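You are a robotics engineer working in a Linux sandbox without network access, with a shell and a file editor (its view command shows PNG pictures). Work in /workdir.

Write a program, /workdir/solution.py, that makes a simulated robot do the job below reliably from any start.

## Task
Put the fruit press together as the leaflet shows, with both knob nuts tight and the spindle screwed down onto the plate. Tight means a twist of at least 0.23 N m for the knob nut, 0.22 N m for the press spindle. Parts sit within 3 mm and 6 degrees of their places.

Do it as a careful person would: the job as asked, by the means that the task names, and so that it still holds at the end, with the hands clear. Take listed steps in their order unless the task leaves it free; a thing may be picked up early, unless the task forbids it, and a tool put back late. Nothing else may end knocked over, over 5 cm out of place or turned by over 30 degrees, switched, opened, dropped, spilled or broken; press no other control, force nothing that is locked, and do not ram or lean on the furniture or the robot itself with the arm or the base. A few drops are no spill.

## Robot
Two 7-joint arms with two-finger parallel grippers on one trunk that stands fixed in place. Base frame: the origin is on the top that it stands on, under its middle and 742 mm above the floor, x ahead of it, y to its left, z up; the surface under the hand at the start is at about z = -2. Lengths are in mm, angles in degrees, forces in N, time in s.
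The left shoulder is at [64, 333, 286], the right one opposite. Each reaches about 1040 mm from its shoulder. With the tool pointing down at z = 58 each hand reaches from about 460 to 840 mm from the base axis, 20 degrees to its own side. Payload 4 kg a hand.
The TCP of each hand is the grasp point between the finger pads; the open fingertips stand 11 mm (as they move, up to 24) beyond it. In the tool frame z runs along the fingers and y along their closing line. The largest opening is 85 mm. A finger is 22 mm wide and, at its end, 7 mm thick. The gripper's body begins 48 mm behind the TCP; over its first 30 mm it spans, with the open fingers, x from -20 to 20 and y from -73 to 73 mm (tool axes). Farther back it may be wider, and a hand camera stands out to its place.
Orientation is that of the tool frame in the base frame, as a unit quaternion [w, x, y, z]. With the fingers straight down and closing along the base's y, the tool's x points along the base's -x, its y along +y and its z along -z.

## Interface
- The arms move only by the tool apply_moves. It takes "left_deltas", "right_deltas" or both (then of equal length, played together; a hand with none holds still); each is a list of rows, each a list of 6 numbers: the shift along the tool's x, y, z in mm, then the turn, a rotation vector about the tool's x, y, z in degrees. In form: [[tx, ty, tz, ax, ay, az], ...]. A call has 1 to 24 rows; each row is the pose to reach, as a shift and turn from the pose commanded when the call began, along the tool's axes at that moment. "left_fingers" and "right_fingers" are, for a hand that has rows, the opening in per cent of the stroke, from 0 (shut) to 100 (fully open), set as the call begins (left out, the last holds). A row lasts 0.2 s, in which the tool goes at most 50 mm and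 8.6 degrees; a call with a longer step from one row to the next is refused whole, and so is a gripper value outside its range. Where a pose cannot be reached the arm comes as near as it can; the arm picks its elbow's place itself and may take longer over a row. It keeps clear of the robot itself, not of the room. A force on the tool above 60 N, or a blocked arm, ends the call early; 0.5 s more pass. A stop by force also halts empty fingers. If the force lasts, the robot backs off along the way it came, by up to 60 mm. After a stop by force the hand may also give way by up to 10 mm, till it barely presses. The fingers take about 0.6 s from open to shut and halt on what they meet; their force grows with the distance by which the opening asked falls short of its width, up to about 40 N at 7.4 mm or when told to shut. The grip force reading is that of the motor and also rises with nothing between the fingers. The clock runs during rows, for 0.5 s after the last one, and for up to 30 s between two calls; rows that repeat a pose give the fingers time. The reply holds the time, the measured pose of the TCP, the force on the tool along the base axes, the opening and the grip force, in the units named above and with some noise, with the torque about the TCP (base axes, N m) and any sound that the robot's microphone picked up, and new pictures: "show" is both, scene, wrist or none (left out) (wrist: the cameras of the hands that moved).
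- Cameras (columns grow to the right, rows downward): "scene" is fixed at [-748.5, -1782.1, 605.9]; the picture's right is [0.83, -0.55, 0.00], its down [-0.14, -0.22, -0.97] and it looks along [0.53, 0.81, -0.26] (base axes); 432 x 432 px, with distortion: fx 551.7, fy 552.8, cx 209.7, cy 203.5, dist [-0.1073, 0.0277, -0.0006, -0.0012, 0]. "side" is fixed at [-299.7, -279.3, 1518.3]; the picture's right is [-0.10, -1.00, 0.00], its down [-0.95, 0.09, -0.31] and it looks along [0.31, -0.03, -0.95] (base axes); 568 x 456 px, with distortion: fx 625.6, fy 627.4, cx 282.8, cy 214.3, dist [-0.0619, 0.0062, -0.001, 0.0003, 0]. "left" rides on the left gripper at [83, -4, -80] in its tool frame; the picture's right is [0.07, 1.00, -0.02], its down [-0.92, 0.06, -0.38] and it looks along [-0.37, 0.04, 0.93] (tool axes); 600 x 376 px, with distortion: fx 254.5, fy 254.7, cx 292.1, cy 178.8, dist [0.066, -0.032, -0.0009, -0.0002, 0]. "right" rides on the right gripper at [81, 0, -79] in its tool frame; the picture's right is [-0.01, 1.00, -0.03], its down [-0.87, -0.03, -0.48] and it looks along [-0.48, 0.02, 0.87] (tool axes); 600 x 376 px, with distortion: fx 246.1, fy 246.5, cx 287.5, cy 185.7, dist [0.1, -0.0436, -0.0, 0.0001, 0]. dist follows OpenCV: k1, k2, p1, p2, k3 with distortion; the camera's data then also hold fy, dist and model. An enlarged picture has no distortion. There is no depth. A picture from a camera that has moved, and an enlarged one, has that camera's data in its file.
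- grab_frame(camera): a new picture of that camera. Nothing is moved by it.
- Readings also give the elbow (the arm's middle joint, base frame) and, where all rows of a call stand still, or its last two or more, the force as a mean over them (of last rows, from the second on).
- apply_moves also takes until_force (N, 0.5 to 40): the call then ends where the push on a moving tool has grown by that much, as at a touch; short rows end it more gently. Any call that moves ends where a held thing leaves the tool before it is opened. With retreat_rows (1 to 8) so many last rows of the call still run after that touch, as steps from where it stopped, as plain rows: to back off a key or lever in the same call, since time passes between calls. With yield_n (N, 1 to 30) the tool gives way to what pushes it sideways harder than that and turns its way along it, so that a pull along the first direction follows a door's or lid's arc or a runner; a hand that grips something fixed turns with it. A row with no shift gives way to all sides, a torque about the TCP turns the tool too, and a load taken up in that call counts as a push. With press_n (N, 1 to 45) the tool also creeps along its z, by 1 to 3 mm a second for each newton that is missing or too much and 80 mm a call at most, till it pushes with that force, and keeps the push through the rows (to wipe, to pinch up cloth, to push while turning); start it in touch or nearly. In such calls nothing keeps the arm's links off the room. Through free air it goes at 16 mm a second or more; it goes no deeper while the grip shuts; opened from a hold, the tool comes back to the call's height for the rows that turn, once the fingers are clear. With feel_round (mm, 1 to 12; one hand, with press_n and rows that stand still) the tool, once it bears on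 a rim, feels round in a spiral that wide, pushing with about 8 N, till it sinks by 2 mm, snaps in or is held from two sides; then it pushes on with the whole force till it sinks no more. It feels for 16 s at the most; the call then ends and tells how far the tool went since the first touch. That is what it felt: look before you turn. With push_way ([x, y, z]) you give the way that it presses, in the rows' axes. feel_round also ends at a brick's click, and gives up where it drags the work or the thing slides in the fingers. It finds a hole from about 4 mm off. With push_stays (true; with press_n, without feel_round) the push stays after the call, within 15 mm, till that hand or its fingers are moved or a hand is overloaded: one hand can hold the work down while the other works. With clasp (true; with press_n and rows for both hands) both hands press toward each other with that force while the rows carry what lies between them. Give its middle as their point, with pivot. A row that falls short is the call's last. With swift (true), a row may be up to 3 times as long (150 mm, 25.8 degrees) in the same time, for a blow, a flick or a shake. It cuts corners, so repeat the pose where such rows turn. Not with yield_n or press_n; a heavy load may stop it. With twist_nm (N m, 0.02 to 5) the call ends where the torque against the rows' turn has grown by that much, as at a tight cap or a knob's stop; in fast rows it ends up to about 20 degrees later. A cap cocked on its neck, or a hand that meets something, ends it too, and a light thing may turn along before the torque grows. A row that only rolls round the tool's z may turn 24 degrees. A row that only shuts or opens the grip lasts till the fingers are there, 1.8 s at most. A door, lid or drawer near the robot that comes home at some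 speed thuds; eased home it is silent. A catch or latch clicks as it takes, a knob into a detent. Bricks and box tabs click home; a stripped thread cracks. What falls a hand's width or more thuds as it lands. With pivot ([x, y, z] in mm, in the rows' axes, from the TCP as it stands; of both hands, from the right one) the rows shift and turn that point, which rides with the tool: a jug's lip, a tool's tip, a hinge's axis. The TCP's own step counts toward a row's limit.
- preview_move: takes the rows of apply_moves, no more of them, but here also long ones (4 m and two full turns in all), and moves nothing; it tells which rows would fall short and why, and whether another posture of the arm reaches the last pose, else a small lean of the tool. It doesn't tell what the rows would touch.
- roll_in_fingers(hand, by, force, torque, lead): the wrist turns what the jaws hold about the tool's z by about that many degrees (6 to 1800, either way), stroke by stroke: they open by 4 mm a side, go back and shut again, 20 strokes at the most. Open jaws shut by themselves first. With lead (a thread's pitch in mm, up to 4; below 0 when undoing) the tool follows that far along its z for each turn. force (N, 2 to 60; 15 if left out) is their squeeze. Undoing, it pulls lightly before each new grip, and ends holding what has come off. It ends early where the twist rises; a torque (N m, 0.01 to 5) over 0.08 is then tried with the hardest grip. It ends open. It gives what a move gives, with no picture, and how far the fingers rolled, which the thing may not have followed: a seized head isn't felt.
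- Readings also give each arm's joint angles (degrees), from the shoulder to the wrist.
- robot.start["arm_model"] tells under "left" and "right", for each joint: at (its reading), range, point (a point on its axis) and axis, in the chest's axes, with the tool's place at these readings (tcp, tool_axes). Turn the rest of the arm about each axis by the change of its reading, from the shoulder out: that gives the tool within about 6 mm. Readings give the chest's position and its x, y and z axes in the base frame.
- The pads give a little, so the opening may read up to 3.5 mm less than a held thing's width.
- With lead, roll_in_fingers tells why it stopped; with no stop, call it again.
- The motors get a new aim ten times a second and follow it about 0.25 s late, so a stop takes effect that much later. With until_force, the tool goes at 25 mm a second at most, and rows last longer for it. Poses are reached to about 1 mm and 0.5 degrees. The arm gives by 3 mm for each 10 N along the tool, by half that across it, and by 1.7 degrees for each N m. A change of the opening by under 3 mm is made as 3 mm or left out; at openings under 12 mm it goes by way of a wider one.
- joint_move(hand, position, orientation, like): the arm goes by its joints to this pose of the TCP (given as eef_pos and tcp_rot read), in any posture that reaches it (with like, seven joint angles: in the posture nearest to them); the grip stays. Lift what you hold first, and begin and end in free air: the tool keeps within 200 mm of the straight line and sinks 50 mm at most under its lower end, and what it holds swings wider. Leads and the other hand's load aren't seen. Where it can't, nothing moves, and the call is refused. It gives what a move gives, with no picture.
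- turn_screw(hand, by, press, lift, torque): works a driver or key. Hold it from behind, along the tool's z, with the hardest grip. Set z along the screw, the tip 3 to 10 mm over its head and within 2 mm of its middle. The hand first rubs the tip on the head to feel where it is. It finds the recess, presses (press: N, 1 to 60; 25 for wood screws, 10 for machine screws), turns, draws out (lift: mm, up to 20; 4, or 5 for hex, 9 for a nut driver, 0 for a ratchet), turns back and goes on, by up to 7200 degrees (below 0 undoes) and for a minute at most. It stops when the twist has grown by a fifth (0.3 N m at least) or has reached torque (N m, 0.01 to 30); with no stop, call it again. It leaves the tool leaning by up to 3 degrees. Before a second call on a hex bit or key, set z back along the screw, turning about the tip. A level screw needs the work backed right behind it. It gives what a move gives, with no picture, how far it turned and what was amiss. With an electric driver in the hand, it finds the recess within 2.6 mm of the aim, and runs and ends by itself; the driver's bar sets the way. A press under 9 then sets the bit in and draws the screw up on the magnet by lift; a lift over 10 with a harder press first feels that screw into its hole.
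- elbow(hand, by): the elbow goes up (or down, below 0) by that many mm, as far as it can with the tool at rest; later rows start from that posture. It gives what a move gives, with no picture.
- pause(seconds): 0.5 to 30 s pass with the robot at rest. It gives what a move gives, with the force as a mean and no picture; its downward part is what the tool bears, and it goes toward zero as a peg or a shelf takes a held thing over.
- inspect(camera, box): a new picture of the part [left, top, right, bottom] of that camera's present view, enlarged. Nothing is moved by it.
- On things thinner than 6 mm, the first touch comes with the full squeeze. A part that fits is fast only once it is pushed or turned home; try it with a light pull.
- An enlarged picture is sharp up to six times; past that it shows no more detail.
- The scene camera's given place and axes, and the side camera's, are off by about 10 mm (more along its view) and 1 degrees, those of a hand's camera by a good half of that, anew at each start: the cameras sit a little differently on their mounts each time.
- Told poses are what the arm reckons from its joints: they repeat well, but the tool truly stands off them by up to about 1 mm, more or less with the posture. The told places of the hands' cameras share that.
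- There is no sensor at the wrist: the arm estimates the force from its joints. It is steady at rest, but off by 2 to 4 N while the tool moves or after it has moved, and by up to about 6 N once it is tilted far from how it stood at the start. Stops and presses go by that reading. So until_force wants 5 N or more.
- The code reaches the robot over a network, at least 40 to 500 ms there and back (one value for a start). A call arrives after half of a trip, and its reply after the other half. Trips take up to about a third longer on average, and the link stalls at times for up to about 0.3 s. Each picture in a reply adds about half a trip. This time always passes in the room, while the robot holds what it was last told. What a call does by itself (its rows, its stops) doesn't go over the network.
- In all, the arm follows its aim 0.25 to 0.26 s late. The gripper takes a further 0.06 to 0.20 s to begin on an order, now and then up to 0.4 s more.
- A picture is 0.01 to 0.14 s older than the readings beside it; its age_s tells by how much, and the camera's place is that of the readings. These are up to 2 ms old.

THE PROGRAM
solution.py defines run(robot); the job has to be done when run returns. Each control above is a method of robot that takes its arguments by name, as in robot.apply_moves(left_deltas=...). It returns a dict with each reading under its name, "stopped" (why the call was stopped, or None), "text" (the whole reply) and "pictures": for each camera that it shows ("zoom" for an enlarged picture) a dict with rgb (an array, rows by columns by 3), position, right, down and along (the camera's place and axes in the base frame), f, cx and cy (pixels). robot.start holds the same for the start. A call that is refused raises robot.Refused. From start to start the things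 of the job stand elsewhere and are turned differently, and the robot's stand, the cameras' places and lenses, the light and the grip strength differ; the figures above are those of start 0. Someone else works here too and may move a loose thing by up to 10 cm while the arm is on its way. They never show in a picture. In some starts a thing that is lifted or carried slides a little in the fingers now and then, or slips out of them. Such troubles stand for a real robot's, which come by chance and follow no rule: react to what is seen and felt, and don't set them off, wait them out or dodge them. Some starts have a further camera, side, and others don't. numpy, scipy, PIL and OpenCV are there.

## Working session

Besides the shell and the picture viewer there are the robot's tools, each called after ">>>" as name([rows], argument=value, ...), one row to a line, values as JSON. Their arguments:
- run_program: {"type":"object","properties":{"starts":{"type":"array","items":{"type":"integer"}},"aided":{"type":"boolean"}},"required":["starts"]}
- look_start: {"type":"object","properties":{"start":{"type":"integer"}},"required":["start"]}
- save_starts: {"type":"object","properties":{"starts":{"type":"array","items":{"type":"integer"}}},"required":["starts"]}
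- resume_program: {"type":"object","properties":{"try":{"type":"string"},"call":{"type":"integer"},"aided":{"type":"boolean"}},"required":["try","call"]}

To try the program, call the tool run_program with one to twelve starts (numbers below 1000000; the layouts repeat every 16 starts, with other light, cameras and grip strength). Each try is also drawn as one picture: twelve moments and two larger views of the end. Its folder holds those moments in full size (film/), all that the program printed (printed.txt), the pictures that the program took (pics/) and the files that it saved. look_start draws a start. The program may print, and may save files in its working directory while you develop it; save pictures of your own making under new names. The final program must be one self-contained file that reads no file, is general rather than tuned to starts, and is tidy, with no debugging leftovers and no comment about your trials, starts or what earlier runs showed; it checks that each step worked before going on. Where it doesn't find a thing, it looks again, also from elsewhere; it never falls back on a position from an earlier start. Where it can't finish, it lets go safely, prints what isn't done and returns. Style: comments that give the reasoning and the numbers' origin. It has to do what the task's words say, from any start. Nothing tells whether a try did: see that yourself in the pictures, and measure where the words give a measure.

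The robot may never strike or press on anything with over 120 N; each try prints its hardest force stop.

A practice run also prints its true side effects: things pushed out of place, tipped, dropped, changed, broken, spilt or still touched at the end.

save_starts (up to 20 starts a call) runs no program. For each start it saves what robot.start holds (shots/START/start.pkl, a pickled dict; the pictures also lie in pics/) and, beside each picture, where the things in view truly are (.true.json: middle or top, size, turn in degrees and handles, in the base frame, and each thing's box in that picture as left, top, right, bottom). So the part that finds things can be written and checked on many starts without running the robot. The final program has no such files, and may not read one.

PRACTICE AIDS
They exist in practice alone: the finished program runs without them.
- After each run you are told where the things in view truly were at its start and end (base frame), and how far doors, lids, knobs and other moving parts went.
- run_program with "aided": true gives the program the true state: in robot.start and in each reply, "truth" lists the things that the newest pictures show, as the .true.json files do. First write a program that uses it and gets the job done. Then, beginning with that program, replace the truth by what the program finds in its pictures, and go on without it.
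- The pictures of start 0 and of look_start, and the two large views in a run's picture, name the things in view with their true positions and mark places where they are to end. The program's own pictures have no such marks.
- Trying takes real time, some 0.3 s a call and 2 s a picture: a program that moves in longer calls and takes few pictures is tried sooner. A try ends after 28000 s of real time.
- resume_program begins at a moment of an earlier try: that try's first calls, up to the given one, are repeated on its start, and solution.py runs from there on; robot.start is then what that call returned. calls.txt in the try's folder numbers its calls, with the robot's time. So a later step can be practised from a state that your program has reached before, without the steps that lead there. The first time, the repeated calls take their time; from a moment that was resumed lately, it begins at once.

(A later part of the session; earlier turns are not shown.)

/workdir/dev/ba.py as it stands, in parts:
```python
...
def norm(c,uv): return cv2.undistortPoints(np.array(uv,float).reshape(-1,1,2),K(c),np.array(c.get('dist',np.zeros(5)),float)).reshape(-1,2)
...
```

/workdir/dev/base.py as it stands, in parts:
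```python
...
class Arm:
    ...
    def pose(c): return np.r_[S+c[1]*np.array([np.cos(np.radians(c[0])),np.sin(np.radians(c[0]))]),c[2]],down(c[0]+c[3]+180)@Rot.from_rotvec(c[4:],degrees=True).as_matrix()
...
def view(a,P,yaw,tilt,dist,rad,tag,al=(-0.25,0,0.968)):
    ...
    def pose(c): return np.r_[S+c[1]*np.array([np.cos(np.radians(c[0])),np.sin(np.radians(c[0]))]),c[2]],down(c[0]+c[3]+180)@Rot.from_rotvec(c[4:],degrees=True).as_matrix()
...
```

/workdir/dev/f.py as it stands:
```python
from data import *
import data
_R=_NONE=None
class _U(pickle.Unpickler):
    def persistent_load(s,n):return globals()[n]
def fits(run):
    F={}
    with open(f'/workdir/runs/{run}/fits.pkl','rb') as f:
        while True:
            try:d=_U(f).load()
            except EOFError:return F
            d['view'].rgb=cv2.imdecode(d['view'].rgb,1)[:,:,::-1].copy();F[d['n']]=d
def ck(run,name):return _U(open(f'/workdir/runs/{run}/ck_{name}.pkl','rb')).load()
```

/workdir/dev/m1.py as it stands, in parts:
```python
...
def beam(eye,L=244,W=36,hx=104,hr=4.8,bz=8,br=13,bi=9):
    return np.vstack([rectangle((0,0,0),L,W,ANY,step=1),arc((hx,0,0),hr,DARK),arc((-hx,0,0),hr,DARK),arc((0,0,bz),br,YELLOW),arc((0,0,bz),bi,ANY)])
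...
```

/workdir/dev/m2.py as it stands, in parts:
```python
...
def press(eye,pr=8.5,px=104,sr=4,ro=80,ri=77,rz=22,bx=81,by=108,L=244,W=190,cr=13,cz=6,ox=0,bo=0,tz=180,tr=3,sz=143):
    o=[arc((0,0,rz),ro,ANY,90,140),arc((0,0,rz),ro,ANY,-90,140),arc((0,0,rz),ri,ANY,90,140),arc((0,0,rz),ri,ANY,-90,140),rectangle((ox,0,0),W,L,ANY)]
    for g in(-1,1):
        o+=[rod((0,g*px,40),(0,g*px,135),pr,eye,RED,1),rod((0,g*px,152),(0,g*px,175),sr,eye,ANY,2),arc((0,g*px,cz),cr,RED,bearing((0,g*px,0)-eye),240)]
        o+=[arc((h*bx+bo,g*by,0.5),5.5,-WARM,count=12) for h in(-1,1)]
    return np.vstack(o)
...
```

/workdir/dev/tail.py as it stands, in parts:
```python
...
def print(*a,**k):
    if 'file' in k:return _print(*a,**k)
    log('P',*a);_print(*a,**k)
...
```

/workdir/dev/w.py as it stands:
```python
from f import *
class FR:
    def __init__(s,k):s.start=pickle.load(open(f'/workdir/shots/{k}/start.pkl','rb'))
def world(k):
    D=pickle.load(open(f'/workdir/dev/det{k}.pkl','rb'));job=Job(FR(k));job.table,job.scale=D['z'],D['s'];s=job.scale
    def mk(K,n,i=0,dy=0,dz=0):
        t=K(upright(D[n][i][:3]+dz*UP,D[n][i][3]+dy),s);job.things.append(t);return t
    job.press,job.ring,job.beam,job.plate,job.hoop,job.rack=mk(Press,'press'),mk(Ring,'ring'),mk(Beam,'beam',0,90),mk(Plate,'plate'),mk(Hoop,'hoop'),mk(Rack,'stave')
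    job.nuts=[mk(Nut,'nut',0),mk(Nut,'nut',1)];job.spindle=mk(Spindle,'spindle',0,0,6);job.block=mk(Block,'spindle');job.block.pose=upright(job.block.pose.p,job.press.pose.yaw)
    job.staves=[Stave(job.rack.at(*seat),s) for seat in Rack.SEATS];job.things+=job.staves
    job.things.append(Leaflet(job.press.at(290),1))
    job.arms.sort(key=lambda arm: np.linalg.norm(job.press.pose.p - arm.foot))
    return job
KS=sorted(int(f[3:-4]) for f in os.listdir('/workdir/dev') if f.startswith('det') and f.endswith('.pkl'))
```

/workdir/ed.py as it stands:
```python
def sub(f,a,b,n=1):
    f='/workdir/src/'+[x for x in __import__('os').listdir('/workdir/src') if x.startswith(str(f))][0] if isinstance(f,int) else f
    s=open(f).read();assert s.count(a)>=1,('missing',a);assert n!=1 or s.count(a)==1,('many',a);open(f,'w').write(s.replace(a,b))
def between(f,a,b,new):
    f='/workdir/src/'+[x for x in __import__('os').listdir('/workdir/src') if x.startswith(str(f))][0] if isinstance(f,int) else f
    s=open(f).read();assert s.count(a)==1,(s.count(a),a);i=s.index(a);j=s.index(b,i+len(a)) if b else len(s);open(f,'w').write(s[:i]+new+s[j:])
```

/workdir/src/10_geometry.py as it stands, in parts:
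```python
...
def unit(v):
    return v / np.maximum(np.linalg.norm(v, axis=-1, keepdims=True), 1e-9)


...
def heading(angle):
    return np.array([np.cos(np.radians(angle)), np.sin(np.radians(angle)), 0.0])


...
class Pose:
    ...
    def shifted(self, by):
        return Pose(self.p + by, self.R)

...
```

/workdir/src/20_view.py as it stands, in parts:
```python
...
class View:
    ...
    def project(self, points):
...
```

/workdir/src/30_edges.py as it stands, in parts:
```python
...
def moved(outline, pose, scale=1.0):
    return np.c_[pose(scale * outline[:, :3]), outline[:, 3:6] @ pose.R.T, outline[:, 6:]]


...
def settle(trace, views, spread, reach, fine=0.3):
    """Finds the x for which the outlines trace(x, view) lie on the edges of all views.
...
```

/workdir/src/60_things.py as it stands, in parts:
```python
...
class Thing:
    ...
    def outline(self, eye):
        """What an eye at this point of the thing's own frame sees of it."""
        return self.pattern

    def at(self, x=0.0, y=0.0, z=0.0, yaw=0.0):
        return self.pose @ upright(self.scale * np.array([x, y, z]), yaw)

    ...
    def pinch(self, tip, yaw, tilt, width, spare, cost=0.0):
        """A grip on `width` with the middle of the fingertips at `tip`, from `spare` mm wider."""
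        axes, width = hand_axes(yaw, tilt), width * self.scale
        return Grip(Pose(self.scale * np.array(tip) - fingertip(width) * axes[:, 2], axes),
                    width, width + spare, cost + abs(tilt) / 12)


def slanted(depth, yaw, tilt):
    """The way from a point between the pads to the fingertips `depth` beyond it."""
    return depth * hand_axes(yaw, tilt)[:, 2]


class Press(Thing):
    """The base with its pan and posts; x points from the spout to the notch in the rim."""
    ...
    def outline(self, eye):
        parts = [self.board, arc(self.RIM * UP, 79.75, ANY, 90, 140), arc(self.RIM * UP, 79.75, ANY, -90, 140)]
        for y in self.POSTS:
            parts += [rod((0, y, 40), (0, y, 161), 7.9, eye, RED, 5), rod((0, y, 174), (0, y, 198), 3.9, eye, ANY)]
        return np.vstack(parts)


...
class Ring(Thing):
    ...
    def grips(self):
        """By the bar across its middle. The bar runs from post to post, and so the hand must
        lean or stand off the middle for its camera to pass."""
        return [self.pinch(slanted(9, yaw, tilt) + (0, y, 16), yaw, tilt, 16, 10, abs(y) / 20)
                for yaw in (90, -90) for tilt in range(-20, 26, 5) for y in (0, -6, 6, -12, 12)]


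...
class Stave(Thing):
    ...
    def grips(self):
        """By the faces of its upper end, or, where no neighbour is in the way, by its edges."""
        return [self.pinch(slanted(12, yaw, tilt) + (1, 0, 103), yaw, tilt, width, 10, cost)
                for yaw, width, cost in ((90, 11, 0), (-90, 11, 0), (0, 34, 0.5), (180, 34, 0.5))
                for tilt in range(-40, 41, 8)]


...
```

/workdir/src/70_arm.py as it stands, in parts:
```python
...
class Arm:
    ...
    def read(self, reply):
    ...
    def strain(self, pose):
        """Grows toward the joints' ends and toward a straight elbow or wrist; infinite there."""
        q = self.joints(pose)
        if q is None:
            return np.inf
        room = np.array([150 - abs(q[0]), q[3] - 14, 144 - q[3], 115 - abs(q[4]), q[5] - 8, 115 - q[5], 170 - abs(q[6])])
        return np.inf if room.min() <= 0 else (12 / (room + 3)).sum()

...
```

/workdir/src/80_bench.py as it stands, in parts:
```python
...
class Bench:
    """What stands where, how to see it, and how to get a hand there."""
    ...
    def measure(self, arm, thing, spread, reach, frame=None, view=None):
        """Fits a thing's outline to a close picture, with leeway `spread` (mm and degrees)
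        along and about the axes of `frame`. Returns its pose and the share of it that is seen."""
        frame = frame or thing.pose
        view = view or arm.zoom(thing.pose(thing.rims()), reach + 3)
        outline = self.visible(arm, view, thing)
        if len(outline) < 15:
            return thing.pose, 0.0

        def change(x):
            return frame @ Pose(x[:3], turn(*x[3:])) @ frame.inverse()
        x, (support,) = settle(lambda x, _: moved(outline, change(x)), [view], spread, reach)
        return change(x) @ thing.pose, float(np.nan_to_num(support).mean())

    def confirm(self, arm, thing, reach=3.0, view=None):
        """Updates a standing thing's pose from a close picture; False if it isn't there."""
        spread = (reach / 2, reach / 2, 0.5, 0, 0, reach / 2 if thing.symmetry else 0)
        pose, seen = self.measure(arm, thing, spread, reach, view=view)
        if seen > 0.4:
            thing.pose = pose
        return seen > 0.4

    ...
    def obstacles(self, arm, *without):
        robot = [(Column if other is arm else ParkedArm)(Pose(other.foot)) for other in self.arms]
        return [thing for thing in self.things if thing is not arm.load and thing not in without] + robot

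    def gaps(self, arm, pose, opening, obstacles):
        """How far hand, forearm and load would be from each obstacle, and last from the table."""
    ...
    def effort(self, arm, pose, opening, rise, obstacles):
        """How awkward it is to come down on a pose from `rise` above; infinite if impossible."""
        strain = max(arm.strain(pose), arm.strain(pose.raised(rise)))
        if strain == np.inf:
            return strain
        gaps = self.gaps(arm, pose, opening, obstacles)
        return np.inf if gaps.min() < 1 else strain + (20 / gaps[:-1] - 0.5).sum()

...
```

```bash
cd /workdir/dev && cat > t3.py <<'E'
from w import *
job=world(13);t=job.spindle;print(job.scale,t.pose.yaw-job.press.pose.yaw)
job.beam.pose=job.press.at(z=166)
for n,y in zip(job.nuts,Press.POSTS):n.pose=job.press.at(0,y,190)
for a in job.arms:
  ob=job.obstacles(a,t,*job.staves)
  for yaw in (0,180):
    for x,w,tilt in [(0,24,k) for k in (-30,-15,0,15,30)]+[(x,16,k) for x in (-40,-26,26,40) for k in (-20,0,20)]:
      g=t.pinch(slanted(11,yaw,tilt)+(x,0,84),yaw,tilt,w,10)
      p=t.pose@g.pose
      if a.strain(p)<99:print(a.name,yaw,x,tilt,round(a.strain(p),1),[(type(o).__name__,round(x)) for o,x in zip(ob,job.gaps(a,p,g.opening,ob)) if x<20])
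job=world(13)
for i,st in enumerate(job.staves):
  print(i,st.pose.p,[[(round(g.pose.yaw),round(np.degrees(np.arcsin(g.pose.R[2,0])))) for g in st.grips() if job.effort(a,st.pose@g.pose,g.opening,70,job.obstacles(a,st))<99] for a in job.arms])
E
python3 t3.py | cut -c1-420 | grep -v "^right.*" | head -60
```

```text
0.9550000000000001 153.00000000000006
left 0 0 -15 3.0 [('Press', -3), ('Beam', -19), ('Nut', -16)]
left 0 0 0 2.2 [('Press', 14), ('Beam', -2), ('Nut', 6)]
left 0 0 15 3.0 [('Beam', 12), ('Nut', 19)]
left 0 0 30 4.6 []
left 0 -40 -20 3.7 [('Press', 17), ('Beam', 3), ('Nut', 5)]
left 0 -40 0 2.2 [('Beam', 14)]
left 0 -40 20 3.7 []
left 0 -26 -20 3.9 [('Press', 11), ('Beam', -4), ('Nut', 2)]
left 0 -26 0 2.2 [('Beam', 17)]
left 0 -26 20 3.6 []
left 0 26 -20 5.1 [('Press', 2), ('Beam', -10), ('Nut', -7)]
left 0 26 0 2.2 [('Press', -5), ('Beam', -19), ('Nut', -17)]
left 0 26 20 3.4 [('Press', 14), ('Beam', -1), ('Nut', 6)]
left 0 40 -20 6.0 [('Press', 13), ('Beam', -1), ('Nut', 4)]
left 0 40 0 2.2 [('Press', -6), ('Beam', -19), ('Nut', -19)]
left 0 40 20 3.3 [('Press', 4), ('Beam', -10), ('Nut', -5)]
left 180 0 -30 1.1 []
left 180 0 -15 1.1 [('Beam', 12), ('Nut', 19)]
left 180 0 0 1.4 [('Press', 14), ('Beam', -2), ('Nut', 6)]
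left 180 0 15 2.8 [('Press', -3), ('Beam', -19), ('Nut', -16)]
left 180 -40 -20 1.1 []
left 180 -40 0 1.3 []
left 180 -40 20 3.6 [('Press', 17), ('Beam', 3), ('Nut', 5)]
left 180 -26 -20 1.1 []
left 180 -26 0 1.3 [('Beam', 19)]
left 180 -26 20 3.9 [('Press', 11), ('Beam', -4), ('Nut', 2)]
left 180 26 -20 1.1 [('Press', 14), ('Beam', -1), ('Nut', 6)]
left 180 26 0 1.5 [('Press', -5), ('Beam', -19), ('Nut', -17)]
left 180 26 20 5.1 [('Press', 2), ('Beam', -10), ('Nut', -7)]
left 180 40 -20 1.1 [('Press', 4), ('Beam', -10), ('Nut', -5)]
left 180 40 0 1.5 [('Press', -6), ('Beam', -19), ('Nut', -19)]
left 180 40 20 6.1 [('Press', 13), ('Beam', -1), ('Nut', 4)]
0 [204.36 279.39  -1.15] [[(90, -40)], [(90, -8), (90, 0), (90, 8), (90, 16), (90, 24), (90, 32), (-90, -32), (-90, -24), (-90, -16)]]
1 [187.25 234.81  -1.15] [[(90, 24), (90, 32), (-90, -40), (-90, -32), (-90, -24)], [(90, -16), (90, -8), (90, 0), (90, 8), (90, 16), (90, 24), (-90, -24), (-90, -16)]]
2 [170.14 190.23  -1.15] [[(90, 16), (90, 24), (90, 32), (90, 40), (-90, -40), (-90, -32), (-90, -24), (-90, -16)], [(90, -24), (90, -16), (90, -8), (90, 0), (90, 8), (90, 16), (90, 24), (-90, -24), (-90, -16), (-90, -8)]]
3 [153.03 145.65  -1.15] [[(90, 8), (90, 16), (90, 24), (90, 32), (90, 40), (-90, -40), (-90, -32), (-90, -24), (-90, -16), (-90, -8)], [(90, -32), (90, -24), (90, -16), (90, -8), (90, 0), (90, 8), (90, 16), (90, 24), (-90, -24), (-90, -16), (-90, -8)]]
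4 [154.97 298.35  -1.15] [[], []]
5 [137.86 253.77  -1.15] [[(90, -40), (90, -32)], [(90, -32), (90, -24), (90, -16), (-90, 24), (-90, 32)]]
6 [120.75 209.19  -1.15] [[(90, -32), (90, -24), (-90, 24)], [(90, -24), (90, -16), (90, -8), (90, 0), (-90, 8), (-90, 16), (-90, 24)]]
7 [103.64 164.61  -1.15] [[(90, -16), (-90, 16)], [(90, -16), (90, -8), (90, 0), (90, 8), (-90, -8), (-90, 0), (-90, 8), (-90, 16)]]
```

```bash
cd /workdir && cat > e.py <<'E'
from ed import *
between(80,'''        x, (support,) = settle(lambda x, _: moved(outline, change(x)), [view], spread, reach)''','    def confirm(self','''        x, (support,) = settle(lambda x, _: moved(outline, change(x)), [view], spread, reach)
        return change(x) @ thing.pose, weakest(view, moved(outline, change(x)), support)

''')
s=open('src/30_edges.py').read()
s+='''def weakest(view, outline, support):
    """The share of an outline that is supported, in the direction where it is least.

    A plain mean would be content with a long part that has slid along its length."""
    along = unit(view.project(outline[:, :3] + 0.1 * outline[:, 3:6]) - view.project(outline[:, :3]))
    weights = (along @ np.array([heading(a)[:2] for a in range(0, 180, 15)]).T) ** 2
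    return float((np.nan_to_num(support) @ weights / (weights.sum(0) + 1)).min())


'''
open('src/30_edges.py','w').write(s)
E
python3 e.py; cd dev; cat > t1.py <<'E'
from f import *
import collections
class A:pass
R=collections.defaultdict(list);N=collections.defaultdict(list);rng=np.random.default_rng(0)
for run in ('015_start8','017_start8','018_start8','020_start8','023_start8'):
  for n,d in fits(run).items():
    b=Bench.__new__(Bench);b.things=d['things'];a=A();a.opening=d['opening'];t=d['thing'];v=d['view']
    if t.name=='press base':continue
    p,s=b.measure(a,t,d['spread'],d['reach'],d['frame'],v);R[t.name,d['held']].append(round(s,2))
    if not d['held'] and d['reach']==8:
      for i in range(12):
        t.pose=p.shifted(rng.uniform(12,30)*heading(p.yaw+90*i+(i>3)*rng.uniform(0,90)));q,s=b.measure(a,t,d['spread'],d['reach'],None,v)
        if np.linalg.norm(q.p-p.p)>2:N[t.name].append(round(s,2))
for k in R:print(k,sorted(R[k]))
for k in N:print('neg',k,sorted(N[k])[-6:])
E
python3 t1.py
```

```text
('stave ring', False) [0.45, 0.46, 0.62, 0.68, 0.75, 0.75, 0.82, 0.85, 0.89, 0.96, 0.96, 0.99, 0.99, 0.99]
('stave ring', True) [0.9, 0.91, 0.92]
('stave', False) [0.68, 0.71, 0.72, 0.76, 0.76, 0.77, 0.78, 0.78, 0.78, 0.8, 0.8, 0.81, 0.81, 0.81, 0.81, 0.81, 0.82, 0.83, 0.84, 0.85, 0.86, 0.86, 0.88, 0.91]
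('stave', True) [0.53, 0.54, 0.55, 0.59, 0.6, 0.61, 0.62, 0.63, 0.64, 0.65, 0.65, 0.65, 0.65, 0.66, 0.67, 0.68, 0.69, 0.72, 0.72, 0.73, 0.74, 0.74, 0.79, 0.79]
('iron hoop', False) [0.15, 0.45, 0.51, 0.52, 0.52, 0.55, 0.6, 0.62, 0.63, 0.63, 0.66, 0.71, 0.81, 0.82, 0.83, 0.84]
('iron hoop', True) [0.54, 0.57, 0.82, 0.85, 0.88, 0.88]
('pressing plate', False) [0.7, 0.8, 0.81]
('pressing plate', True) [0.74, 0.78, 0.79]
('cross beam', False) [0.67, 0.74, 0.78, 0.82]
('cross beam', True) [0.79, 0.81, 0.86]
('knob nut', False) [0.02, 0.96, 0.96, 0.96, 0.96, 0.96, 0.96]
('knob nut', True) [0.96, 0.96]
('press spindle', False) [0.92, 0.97, 0.97, 0.97]
('press spindle', True) [0.93, 0.96, 0.97]
neg stave ring [0.09, 0.1, 0.11, 0.12, 0.13, 0.14]
neg stave [0.31, 0.31, 0.31, 0.31, 0.31, 0.35]
neg iron hoop [0.14, 0.17, 0.18, 0.21, 0.25, 0.31]
neg pressing plate [0.1, 0.11, 0.11, 0.11, 0.12, 0.24]
neg cross beam [0.14, 0.14, 0.2, 0.2, 0.25, 0.26]
neg knob nut [0.05, 0.06, 0.08, 0.09, 0.12, 0.16]
neg press spindle [0.16, 0.21, 0.21, 0.23, 0.25, 0.27]
```

```bash
cd /workdir && wc -l src/*.py dev/tail.py && cat src/10_geometry.py src/20_view.py src/30_edges.py
```

```text
   84 src/10_geometry.py
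   91 src/20_view.py
  140 src/30_edges.py
   72 src/40_search.py
   53 src/50_hand.py
  283 src/60_things.py
  185 src/70_arm.py
  198 src/80_bench.py
  127 src/90_job.py
   72 dev/tail.py
 1305 total
from collections import namedtuple
from functools import lru_cache
from itertools import product

import cv2
import numpy as np
from scipy import fft
from scipy.ndimage import gaussian_filter
from scipy.optimize import least_squares, linear_sum_assignment
from scipy.spatial.transform import Rotation

UP = np.array([0.0, 0.0, 1.0])


class Trouble(Exception):
    """A step did not work; the message tells what was seen or felt."""


# ------------------------------------------------------------------------------ geometry

def wrap(angle, period=360.0):
    return (angle + period / 2) % period - period / 2


def unit(v):
    return v / np.maximum(np.linalg.norm(v, axis=-1, keepdims=True), 1e-9)


def bearing(v):
    return float(np.degrees(np.arctan2(v[1], v[0])))


def heading(angle):
    return np.array([np.cos(np.radians(angle)), np.sin(np.radians(angle)), 0.0])


def turn(x=0.0, y=0.0, z=0.0):
    """The matrix of a rotation vector given in degrees."""
    return cv2.Rodrigues(np.radians(np.array([x, y, z], float)))[0]


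def turn_vector(matrix):
    return Rotation.from_matrix(matrix).as_rotvec(degrees=True)


class Pose:
    """A place and its axes; `a @ b` chains two poses, `a(points)` maps points."""

    def __init__(self, p=(0, 0, 0), R=np.eye(3)):
        self.p, self.R = np.array(p, float), np.array(R, float)

    def __matmul__(self, other):
        return Pose(self(other.p), self.R @ other.R)

    def __call__(self, points):
        return np.asarray(points, float) @ self.R.T + self.p

    def inverse(self):
        return Pose(-self.R.T @ self.p, self.R.T)

    def shifted(self, by):
        return Pose(self.p + by, self.R)

    def raised(self, by):
        return self.shifted(by * UP)

    def spun(self, angle):
        """The same place, turned about the vertical."""
        return Pose(self.p, turn(z=angle) @ self.R)

    @property
    def yaw(self):
        return bearing(self.R[:, 0])

    @property
    def lean(self):
        """The angle between the z axis and the upward vertical."""
        return float(np.degrees(np.arccos(np.clip(self.R[2, 2], -1, 1))))


def upright(p, yaw=0.0):
    return Pose(p, turn(z=yaw))


# ------------------------------------------------------------------------------ pictures

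class View:
    """A hand camera's picture. `mount` is the correction to the camera's told pose."""

    def __init__(self, picture, mount, tool):
        self.rgb = np.asarray(picture["rgb"], np.uint8)
        axes = np.array([picture["right"], picture["down"], picture["along"]], float).T
        self.told = Pose(picture["position"], Rotation.from_matrix(axes).as_matrix())
        self.eye = self.told @ mount
        self.tool = tool
        self.f = np.array([picture["f"], picture.get("fy", picture["f"])], float)
        # cx and cy count from the picture's corner, array indices from a pixel's middle.
        self.centre = np.array([picture["cx"], picture["cy"]], float) - 0.5
        self.dist = np.array(picture.get("dist", np.zeros(5)), float)
        self.size = np.array(self.rgb.shape[1::-1])

    def project(self, points):
        v = (np.asarray(points, float) - self.eye.p) @ self.eye.R
        n = v[..., :2] / np.maximum(v[..., 2:], 1.0)
        if self.dist.any():
            k1, k2, p1, p2, _ = self.dist
            x, y = np.clip(n[..., 0], -2, 2), np.clip(n[..., 1], -2, 2)
            r2 = np.minimum(x * x + y * y, 3.0)  # the polynomial folds back outside the picture
            n = n * (1 + k1 * r2 + k2 * r2 * r2)[..., None] + np.stack(
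                [2 * p1 * x * y + p2 * (r2 + 2 * x * x), p1 * (r2 + 2 * y * y) + 2 * p2 * x * y], -1)
        return n * self.f + self.centre

    def contains(self, pixels, border=0.0):
        return ((pixels >= border) & (pixels <= self.size - 1 - border)).all(-1)

    def rays(self, pixels):
        """Unit directions of pixels, in the camera's own axes."""
        matrix = np.array([[self.f[0], 0, self.centre[0]], [0, self.f[1], self.centre[1]], [0, 0, 1]])
        flat = cv2.undistortPoints(np.reshape(pixels, (-1, 1, 2)).astype(float), matrix, self.dist)
        return unit(np.c_[flat[:, 0], np.ones(len(flat))])

    def colours(self, pixels):
        """The colours at a two-dimensional array of pixels."""
        return cv2.remap(self.rgb.astype(np.float32), pixels.astype(np.float32), None,
                         cv2.INTER_LINEAR, borderMode=cv2.BORDER_REPLICATE)

    def fingers(self):
        """Mask of the open fingers, from their stated size with 10 mm to spare."""
        mask = np.zeros(self.rgb.shape[:2], np.uint8)
        for side in (-1, 1):
            corners = [(x, side * y, z) for x in (-21, 21) for y, z in ((33, 21), (66, 21), (0, -45), (95, -45))]
            hull = cv2.convexHull(self.project(self.tool(corners)).astype(np.int32))
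            cv2.fillConvexPoly(mask, hull, 1)
        return mask


def calibrate(views):
    """The mount correction under which rays to the same landmarks meet best.

    Returns it with the number of landmark pairs that agree with it."""
    sift = cv2.SIFT_create(nfeatures=900, contrastThreshold=0.02, enable_precise_upscale=True)
    marks = []
    for view in views:
        points, looks = sift.detectAndCompute(cv2.cvtColor(view.rgb, cv2.COLOR_RGB2GRAY), 1 - view.fingers())
        if len(points) >= 10:
            marks.append((view, view.rays(np.array([k.pt for k in points])), looks))

    def gaps(mount, pair):
        """The angle (mrad) by which each two rays miss one plane, and whether they converge."""
        first, second, a, b = pair
        first, second = first.told @ mount, second.told @ mount
        a, b, base = a @ first.R.T, b @ second.R.T, second.p - first.p
        na, nb = np.cross(base, a), np.cross(base, b)
        return 1000 * (na * b).sum(1) / np.sqrt((na * na + nb * nb).sum(1)), (a - b) @ base > 0

    pairs = []
    for i, (first, a, looks_a) in enumerate(marks):
        for second, b, looks_b in marks[:i]:
            found = np.array([(m.queryIdx, m.trainIdx) for m, n in cv2.BFMatcher().knnMatch(looks_a, looks_b, k=2)
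                              if m.distance < 0.8 * n.distance], int).reshape(-1, 2)
            gap, ahead = gaps(Pose(), (first, second, a[found[:, 0]], b[found[:, 1]]))
            found = found[ahead & (np.abs(gap) < 60)]  # the told mount explains no larger miss
            if len(found) >= 8 and np.linalg.norm(first.told.p - second.told.p) > 30:
                pairs.append((first, second, a[found[:, 0]], b[found[:, 1]]))

    def misses(x):
        mount = Pose(x[:3], turn(*x[3:]))
        return np.concatenate([gaps(mount, pair)[0] for pair in pairs] + [x / 10])

    x = np.zeros(6)
    for softness in (10, 3, 1):  # one pixel is about 4 mrad
        x = least_squares(misses, x, loss="cauchy", f_scale=softness, xtol=1e-4).x
    return Pose(x[:3], turn(*x[3:])), int((np.abs(misses(x)) < 3).sum())


# ------------------------------------------------------------------------------ outlines
# An outline is an array with one row for each sample: its point, its direction and a cue.
# The inside lies to the left of the direction, and the cue holds the weights of red, green
# and blue by which the inside exceeds the outside. Differences survive any colour cast.

BRIGHT = np.array([0.4, 0.4, 0.4])
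DARK = -BRIGHT
WARM = np.array([1.0, 0.0, -1.0])
RED = np.array([1.0, -1.0, 0.0])
YELLOW = np.array([0.0, 1.0, -1.0])
ANY = np.zeros(3)


def edge(points, directions, cue):
    return np.c_[points, unit(directions), np.tile(cue, (len(points), 1))]


def line(a, b, cue, step=3.0):
    a, b = np.array(a, float), np.array(b, float)
    count = max(2, int(round(np.linalg.norm(b - a) / step)))
    share = (np.arange(count)[:, None] + 0.75) / (count + 0.5)
    return edge(a + share * (b - a), np.tile(b - a, (count, 1)), cue)


def polygon(corners, cue, step=3.0):
    corners = np.array(corners, float)
    return np.vstack([line(a, b, cue, step) for a, b in zip(corners, np.roll(corners, -1, 0))])


def rectangle(centre, length, width, cue, yaw=0.0, step=3.0):
    corners = np.array([(1, 1, 0), (-1, 1, 0), (-1, -1, 0), (1, -1, 0)]) * (length / 2, width / 2, 0)
    return polygon(upright(centre, yaw)(corners), cue, step)


def arc(centre, radius, cue, middle=0.0, span=360.0, count=36):
    a = np.radians(middle + span * ((np.arange(count) + 0.5) / count - 0.5))
    return edge(centre + radius * np.c_[np.cos(a), np.sin(a), 0 * a], np.c_[-np.sin(a), np.cos(a), 0 * a], cue)


def rod(a, b, radius, eye, cue, step=3.0):
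    """The two flanks that a cylinder from a to b shows to the eye."""
    a, b = np.array(a, float), np.array(b, float)
    side = np.cross(b - a, eye - a)
    side = unit(side) * radius / np.sqrt(max(0.5, 1 - (radius * np.linalg.norm(b - a)) ** 2 / (side @ side + 1e-9)))
    return np.vstack([line(a + side, b + side, cue, step), line(b - side, a - side, cue, step)])


def solid(sections, eye, cue, step=2.0):
    """The silhouette and the sharp creases of a body lofted through level polygons."""
    faces = [sections[0][::-1], sections[-1]] + [
        np.array([lower[i - 1], lower[i], upper[i], upper[i - 1]])
        for lower, upper in zip(sections, sections[1:]) for i in range(len(lower))]
    normals = {}
    for face in faces:
        area = np.cross(face, np.roll(face, -1, 0)).sum(0)
        if np.linalg.norm(area) > 1:
            normals.update({(tuple(a), tuple(b)): unit(area) for a, b in zip(face, np.roll(face, -1, 0))})
    lines = []
    for (a, b), normal in normals.items():
        beyond = normals.get((b, a), normal)
        if normal @ (eye - a) > 0 >= beyond @ (eye - a):
            lines.append(line(a, b, cue, step if a[2] == b[2] else 2 * step))
        elif normal @ (eye - a) > 0 and normal @ beyond < 0.7 and a < b:
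            lines.append(line(a, b, ANY, step if a[2] == b[2] else 2 * step))
    return np.vstack(lines)


def moved(outline, pose, scale=1.0):
    return np.c_[pose(scale * outline[:, :3]), outline[:, 3:6] @ pose.R.T, outline[:, 6:]]


def edges_near(view, outline, reach):
    """Searches `reach` mm to both sides of each sample for colour steps that suit its cue.

    Gives the samples' pixels, their outward normals in mm per pixel, and the offsets (mm)
    and strengths (0 to 1) of the best steps."""
    pixels = view.project(outline[:, :3])
    along = unit(view.project(outline[:, :3] + 0.1 * outline[:, 3:6]) - pixels)
    out = np.c_[-along[:, 1], along[:, 0]]
    per_mm = view.f[0] / np.maximum((outline[:, :3] - view.eye.p) @ view.eye.R[:, 2], 30)
    spacing = np.maximum(0.5, reach * per_mm / 24)
    across = spacing[:, None, None] * np.arange(-28, 29)[:, None] * out[:, None]
    strip = pixels[:, None, None] + np.array([-2.4, -1.2, 0, 1.2, 2.4])[:, None, None] * along[:, None, None]
    profile = view.colours((strip + across[:, None]).reshape(len(pixels), -1, 2))
    profile = cv2.GaussianBlur(profile.reshape(len(pixels), 5, -1, 3).mean(1), (7, 1), 1.3)
    drop = profile[:, :-4] - profile[:, 4:]
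    cue = outline[:, None, 6:]
    step = np.where(cue.any(-1), (drop * cue).sum(-1), 0.7 * np.linalg.norm(drop, axis=-1))
    before, here, after = step[:, :-2], step[:, 1:-1], step[:, 2:]
    place = np.arange(-25, 26) + 0.5 * (before - after) / np.minimum(before - 2 * here + after, -1e-6)
    # Steps under 3 grey levels are grain; from about 20 on, one is as good as another.
    height = np.where((here > before) & (here >= after), np.maximum(here - 3, 0), 0)
    height *= view.contains(pixels, 4)[:, None]
    best = np.argsort(-height, axis=1)[:, :4]
    height, place = np.take_along_axis(height, best, 1), np.take_along_axis(place, best, 1)
    strength = height / (0.5 * height + 0.5 * height[:, :1] + 6)
    return pixels, out / per_mm[:, None], np.clip(place, -26, 26) * (spacing / per_mm)[:, None], strength


def settle(trace, views, spread, reach, fine=0.3):
    """Finds the x for which the outlines trace(x, view) lie on the edges of all views.

    `spread` is how far each entry of x may be from zero. The tolerance shrinks from `reach`
    to `fine` mm, so that the outline as a whole decides which edges are its own. Returns x
    and, for each view, the support (0 to 1) of each sample, NaN where it is out of sight."""
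    spread = np.array(spread, float)
    x = np.zeros(len(spread))
    for width in (reach, max(reach / 3, 4 * fine)):
        slopes, offsets, strengths, seen = [], [], [], []
        for view in views:
            pixels, out, offset, strength = edges_near(view, trace(x, view), width)
            slopes.append(np.stack([100 * ((view.project(trace(x + nudge, view)[:, :3]) - pixels) * out).sum(1)
                                    for nudge in np.diag(spread / 100)], 1))
            offsets.append(offset)
            strengths.append(strength)
            seen.append(view.contains(pixels, 4))
        slope, offset, strength = np.vstack(slopes), np.vstack(offsets), np.vstack(strengths)
        so_far, change = x / np.maximum(spread, 1e-9), np.zeros(len(x))
        for tolerance in np.r_[np.geomspace(width / 2, fine, 16), [fine] * 4]:
            miss = offset - (slope @ change)[:, None]
            pull = strength * np.exp(-0.5 * (miss / tolerance) ** 2)
            share = pull / (pull.sum(1, keepdims=True) + 0.3)
            # Neighbouring samples err alike, so five of them count as one against the spread.
            weighted = slope.T / (5 * tolerance ** 2)
            change += np.linalg.solve((weighted * share.sum(1)) @ slope + np.eye(len(x)),
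                                      weighted @ (share * miss).sum(1) - so_far - change)
        x = x + change * spread
    support = np.where(np.concatenate(seen), (strength * (np.abs(miss) < 2 * fine)).max(1) > 0.3, np.nan)
    return x, np.split(support, np.cumsum([len(s) for s in seen])[:-1])


def weakest(view, outline, support):
    """The share of an outline that is supported, in the direction where it is least.

    A plain mean would be content with a long part that has slid along its length."""
    along = unit(view.project(outline[:, :3] + 0.1 * outline[:, 3:6]) - view.project(outline[:, :3]))
    weights = (along @ np.array([heading(a)[:2] for a in range(0, 180, 15)]).T) ** 2
    return float((np.nan_to_num(support) @ weights / (weights.sum(0) + 1)).min())
```

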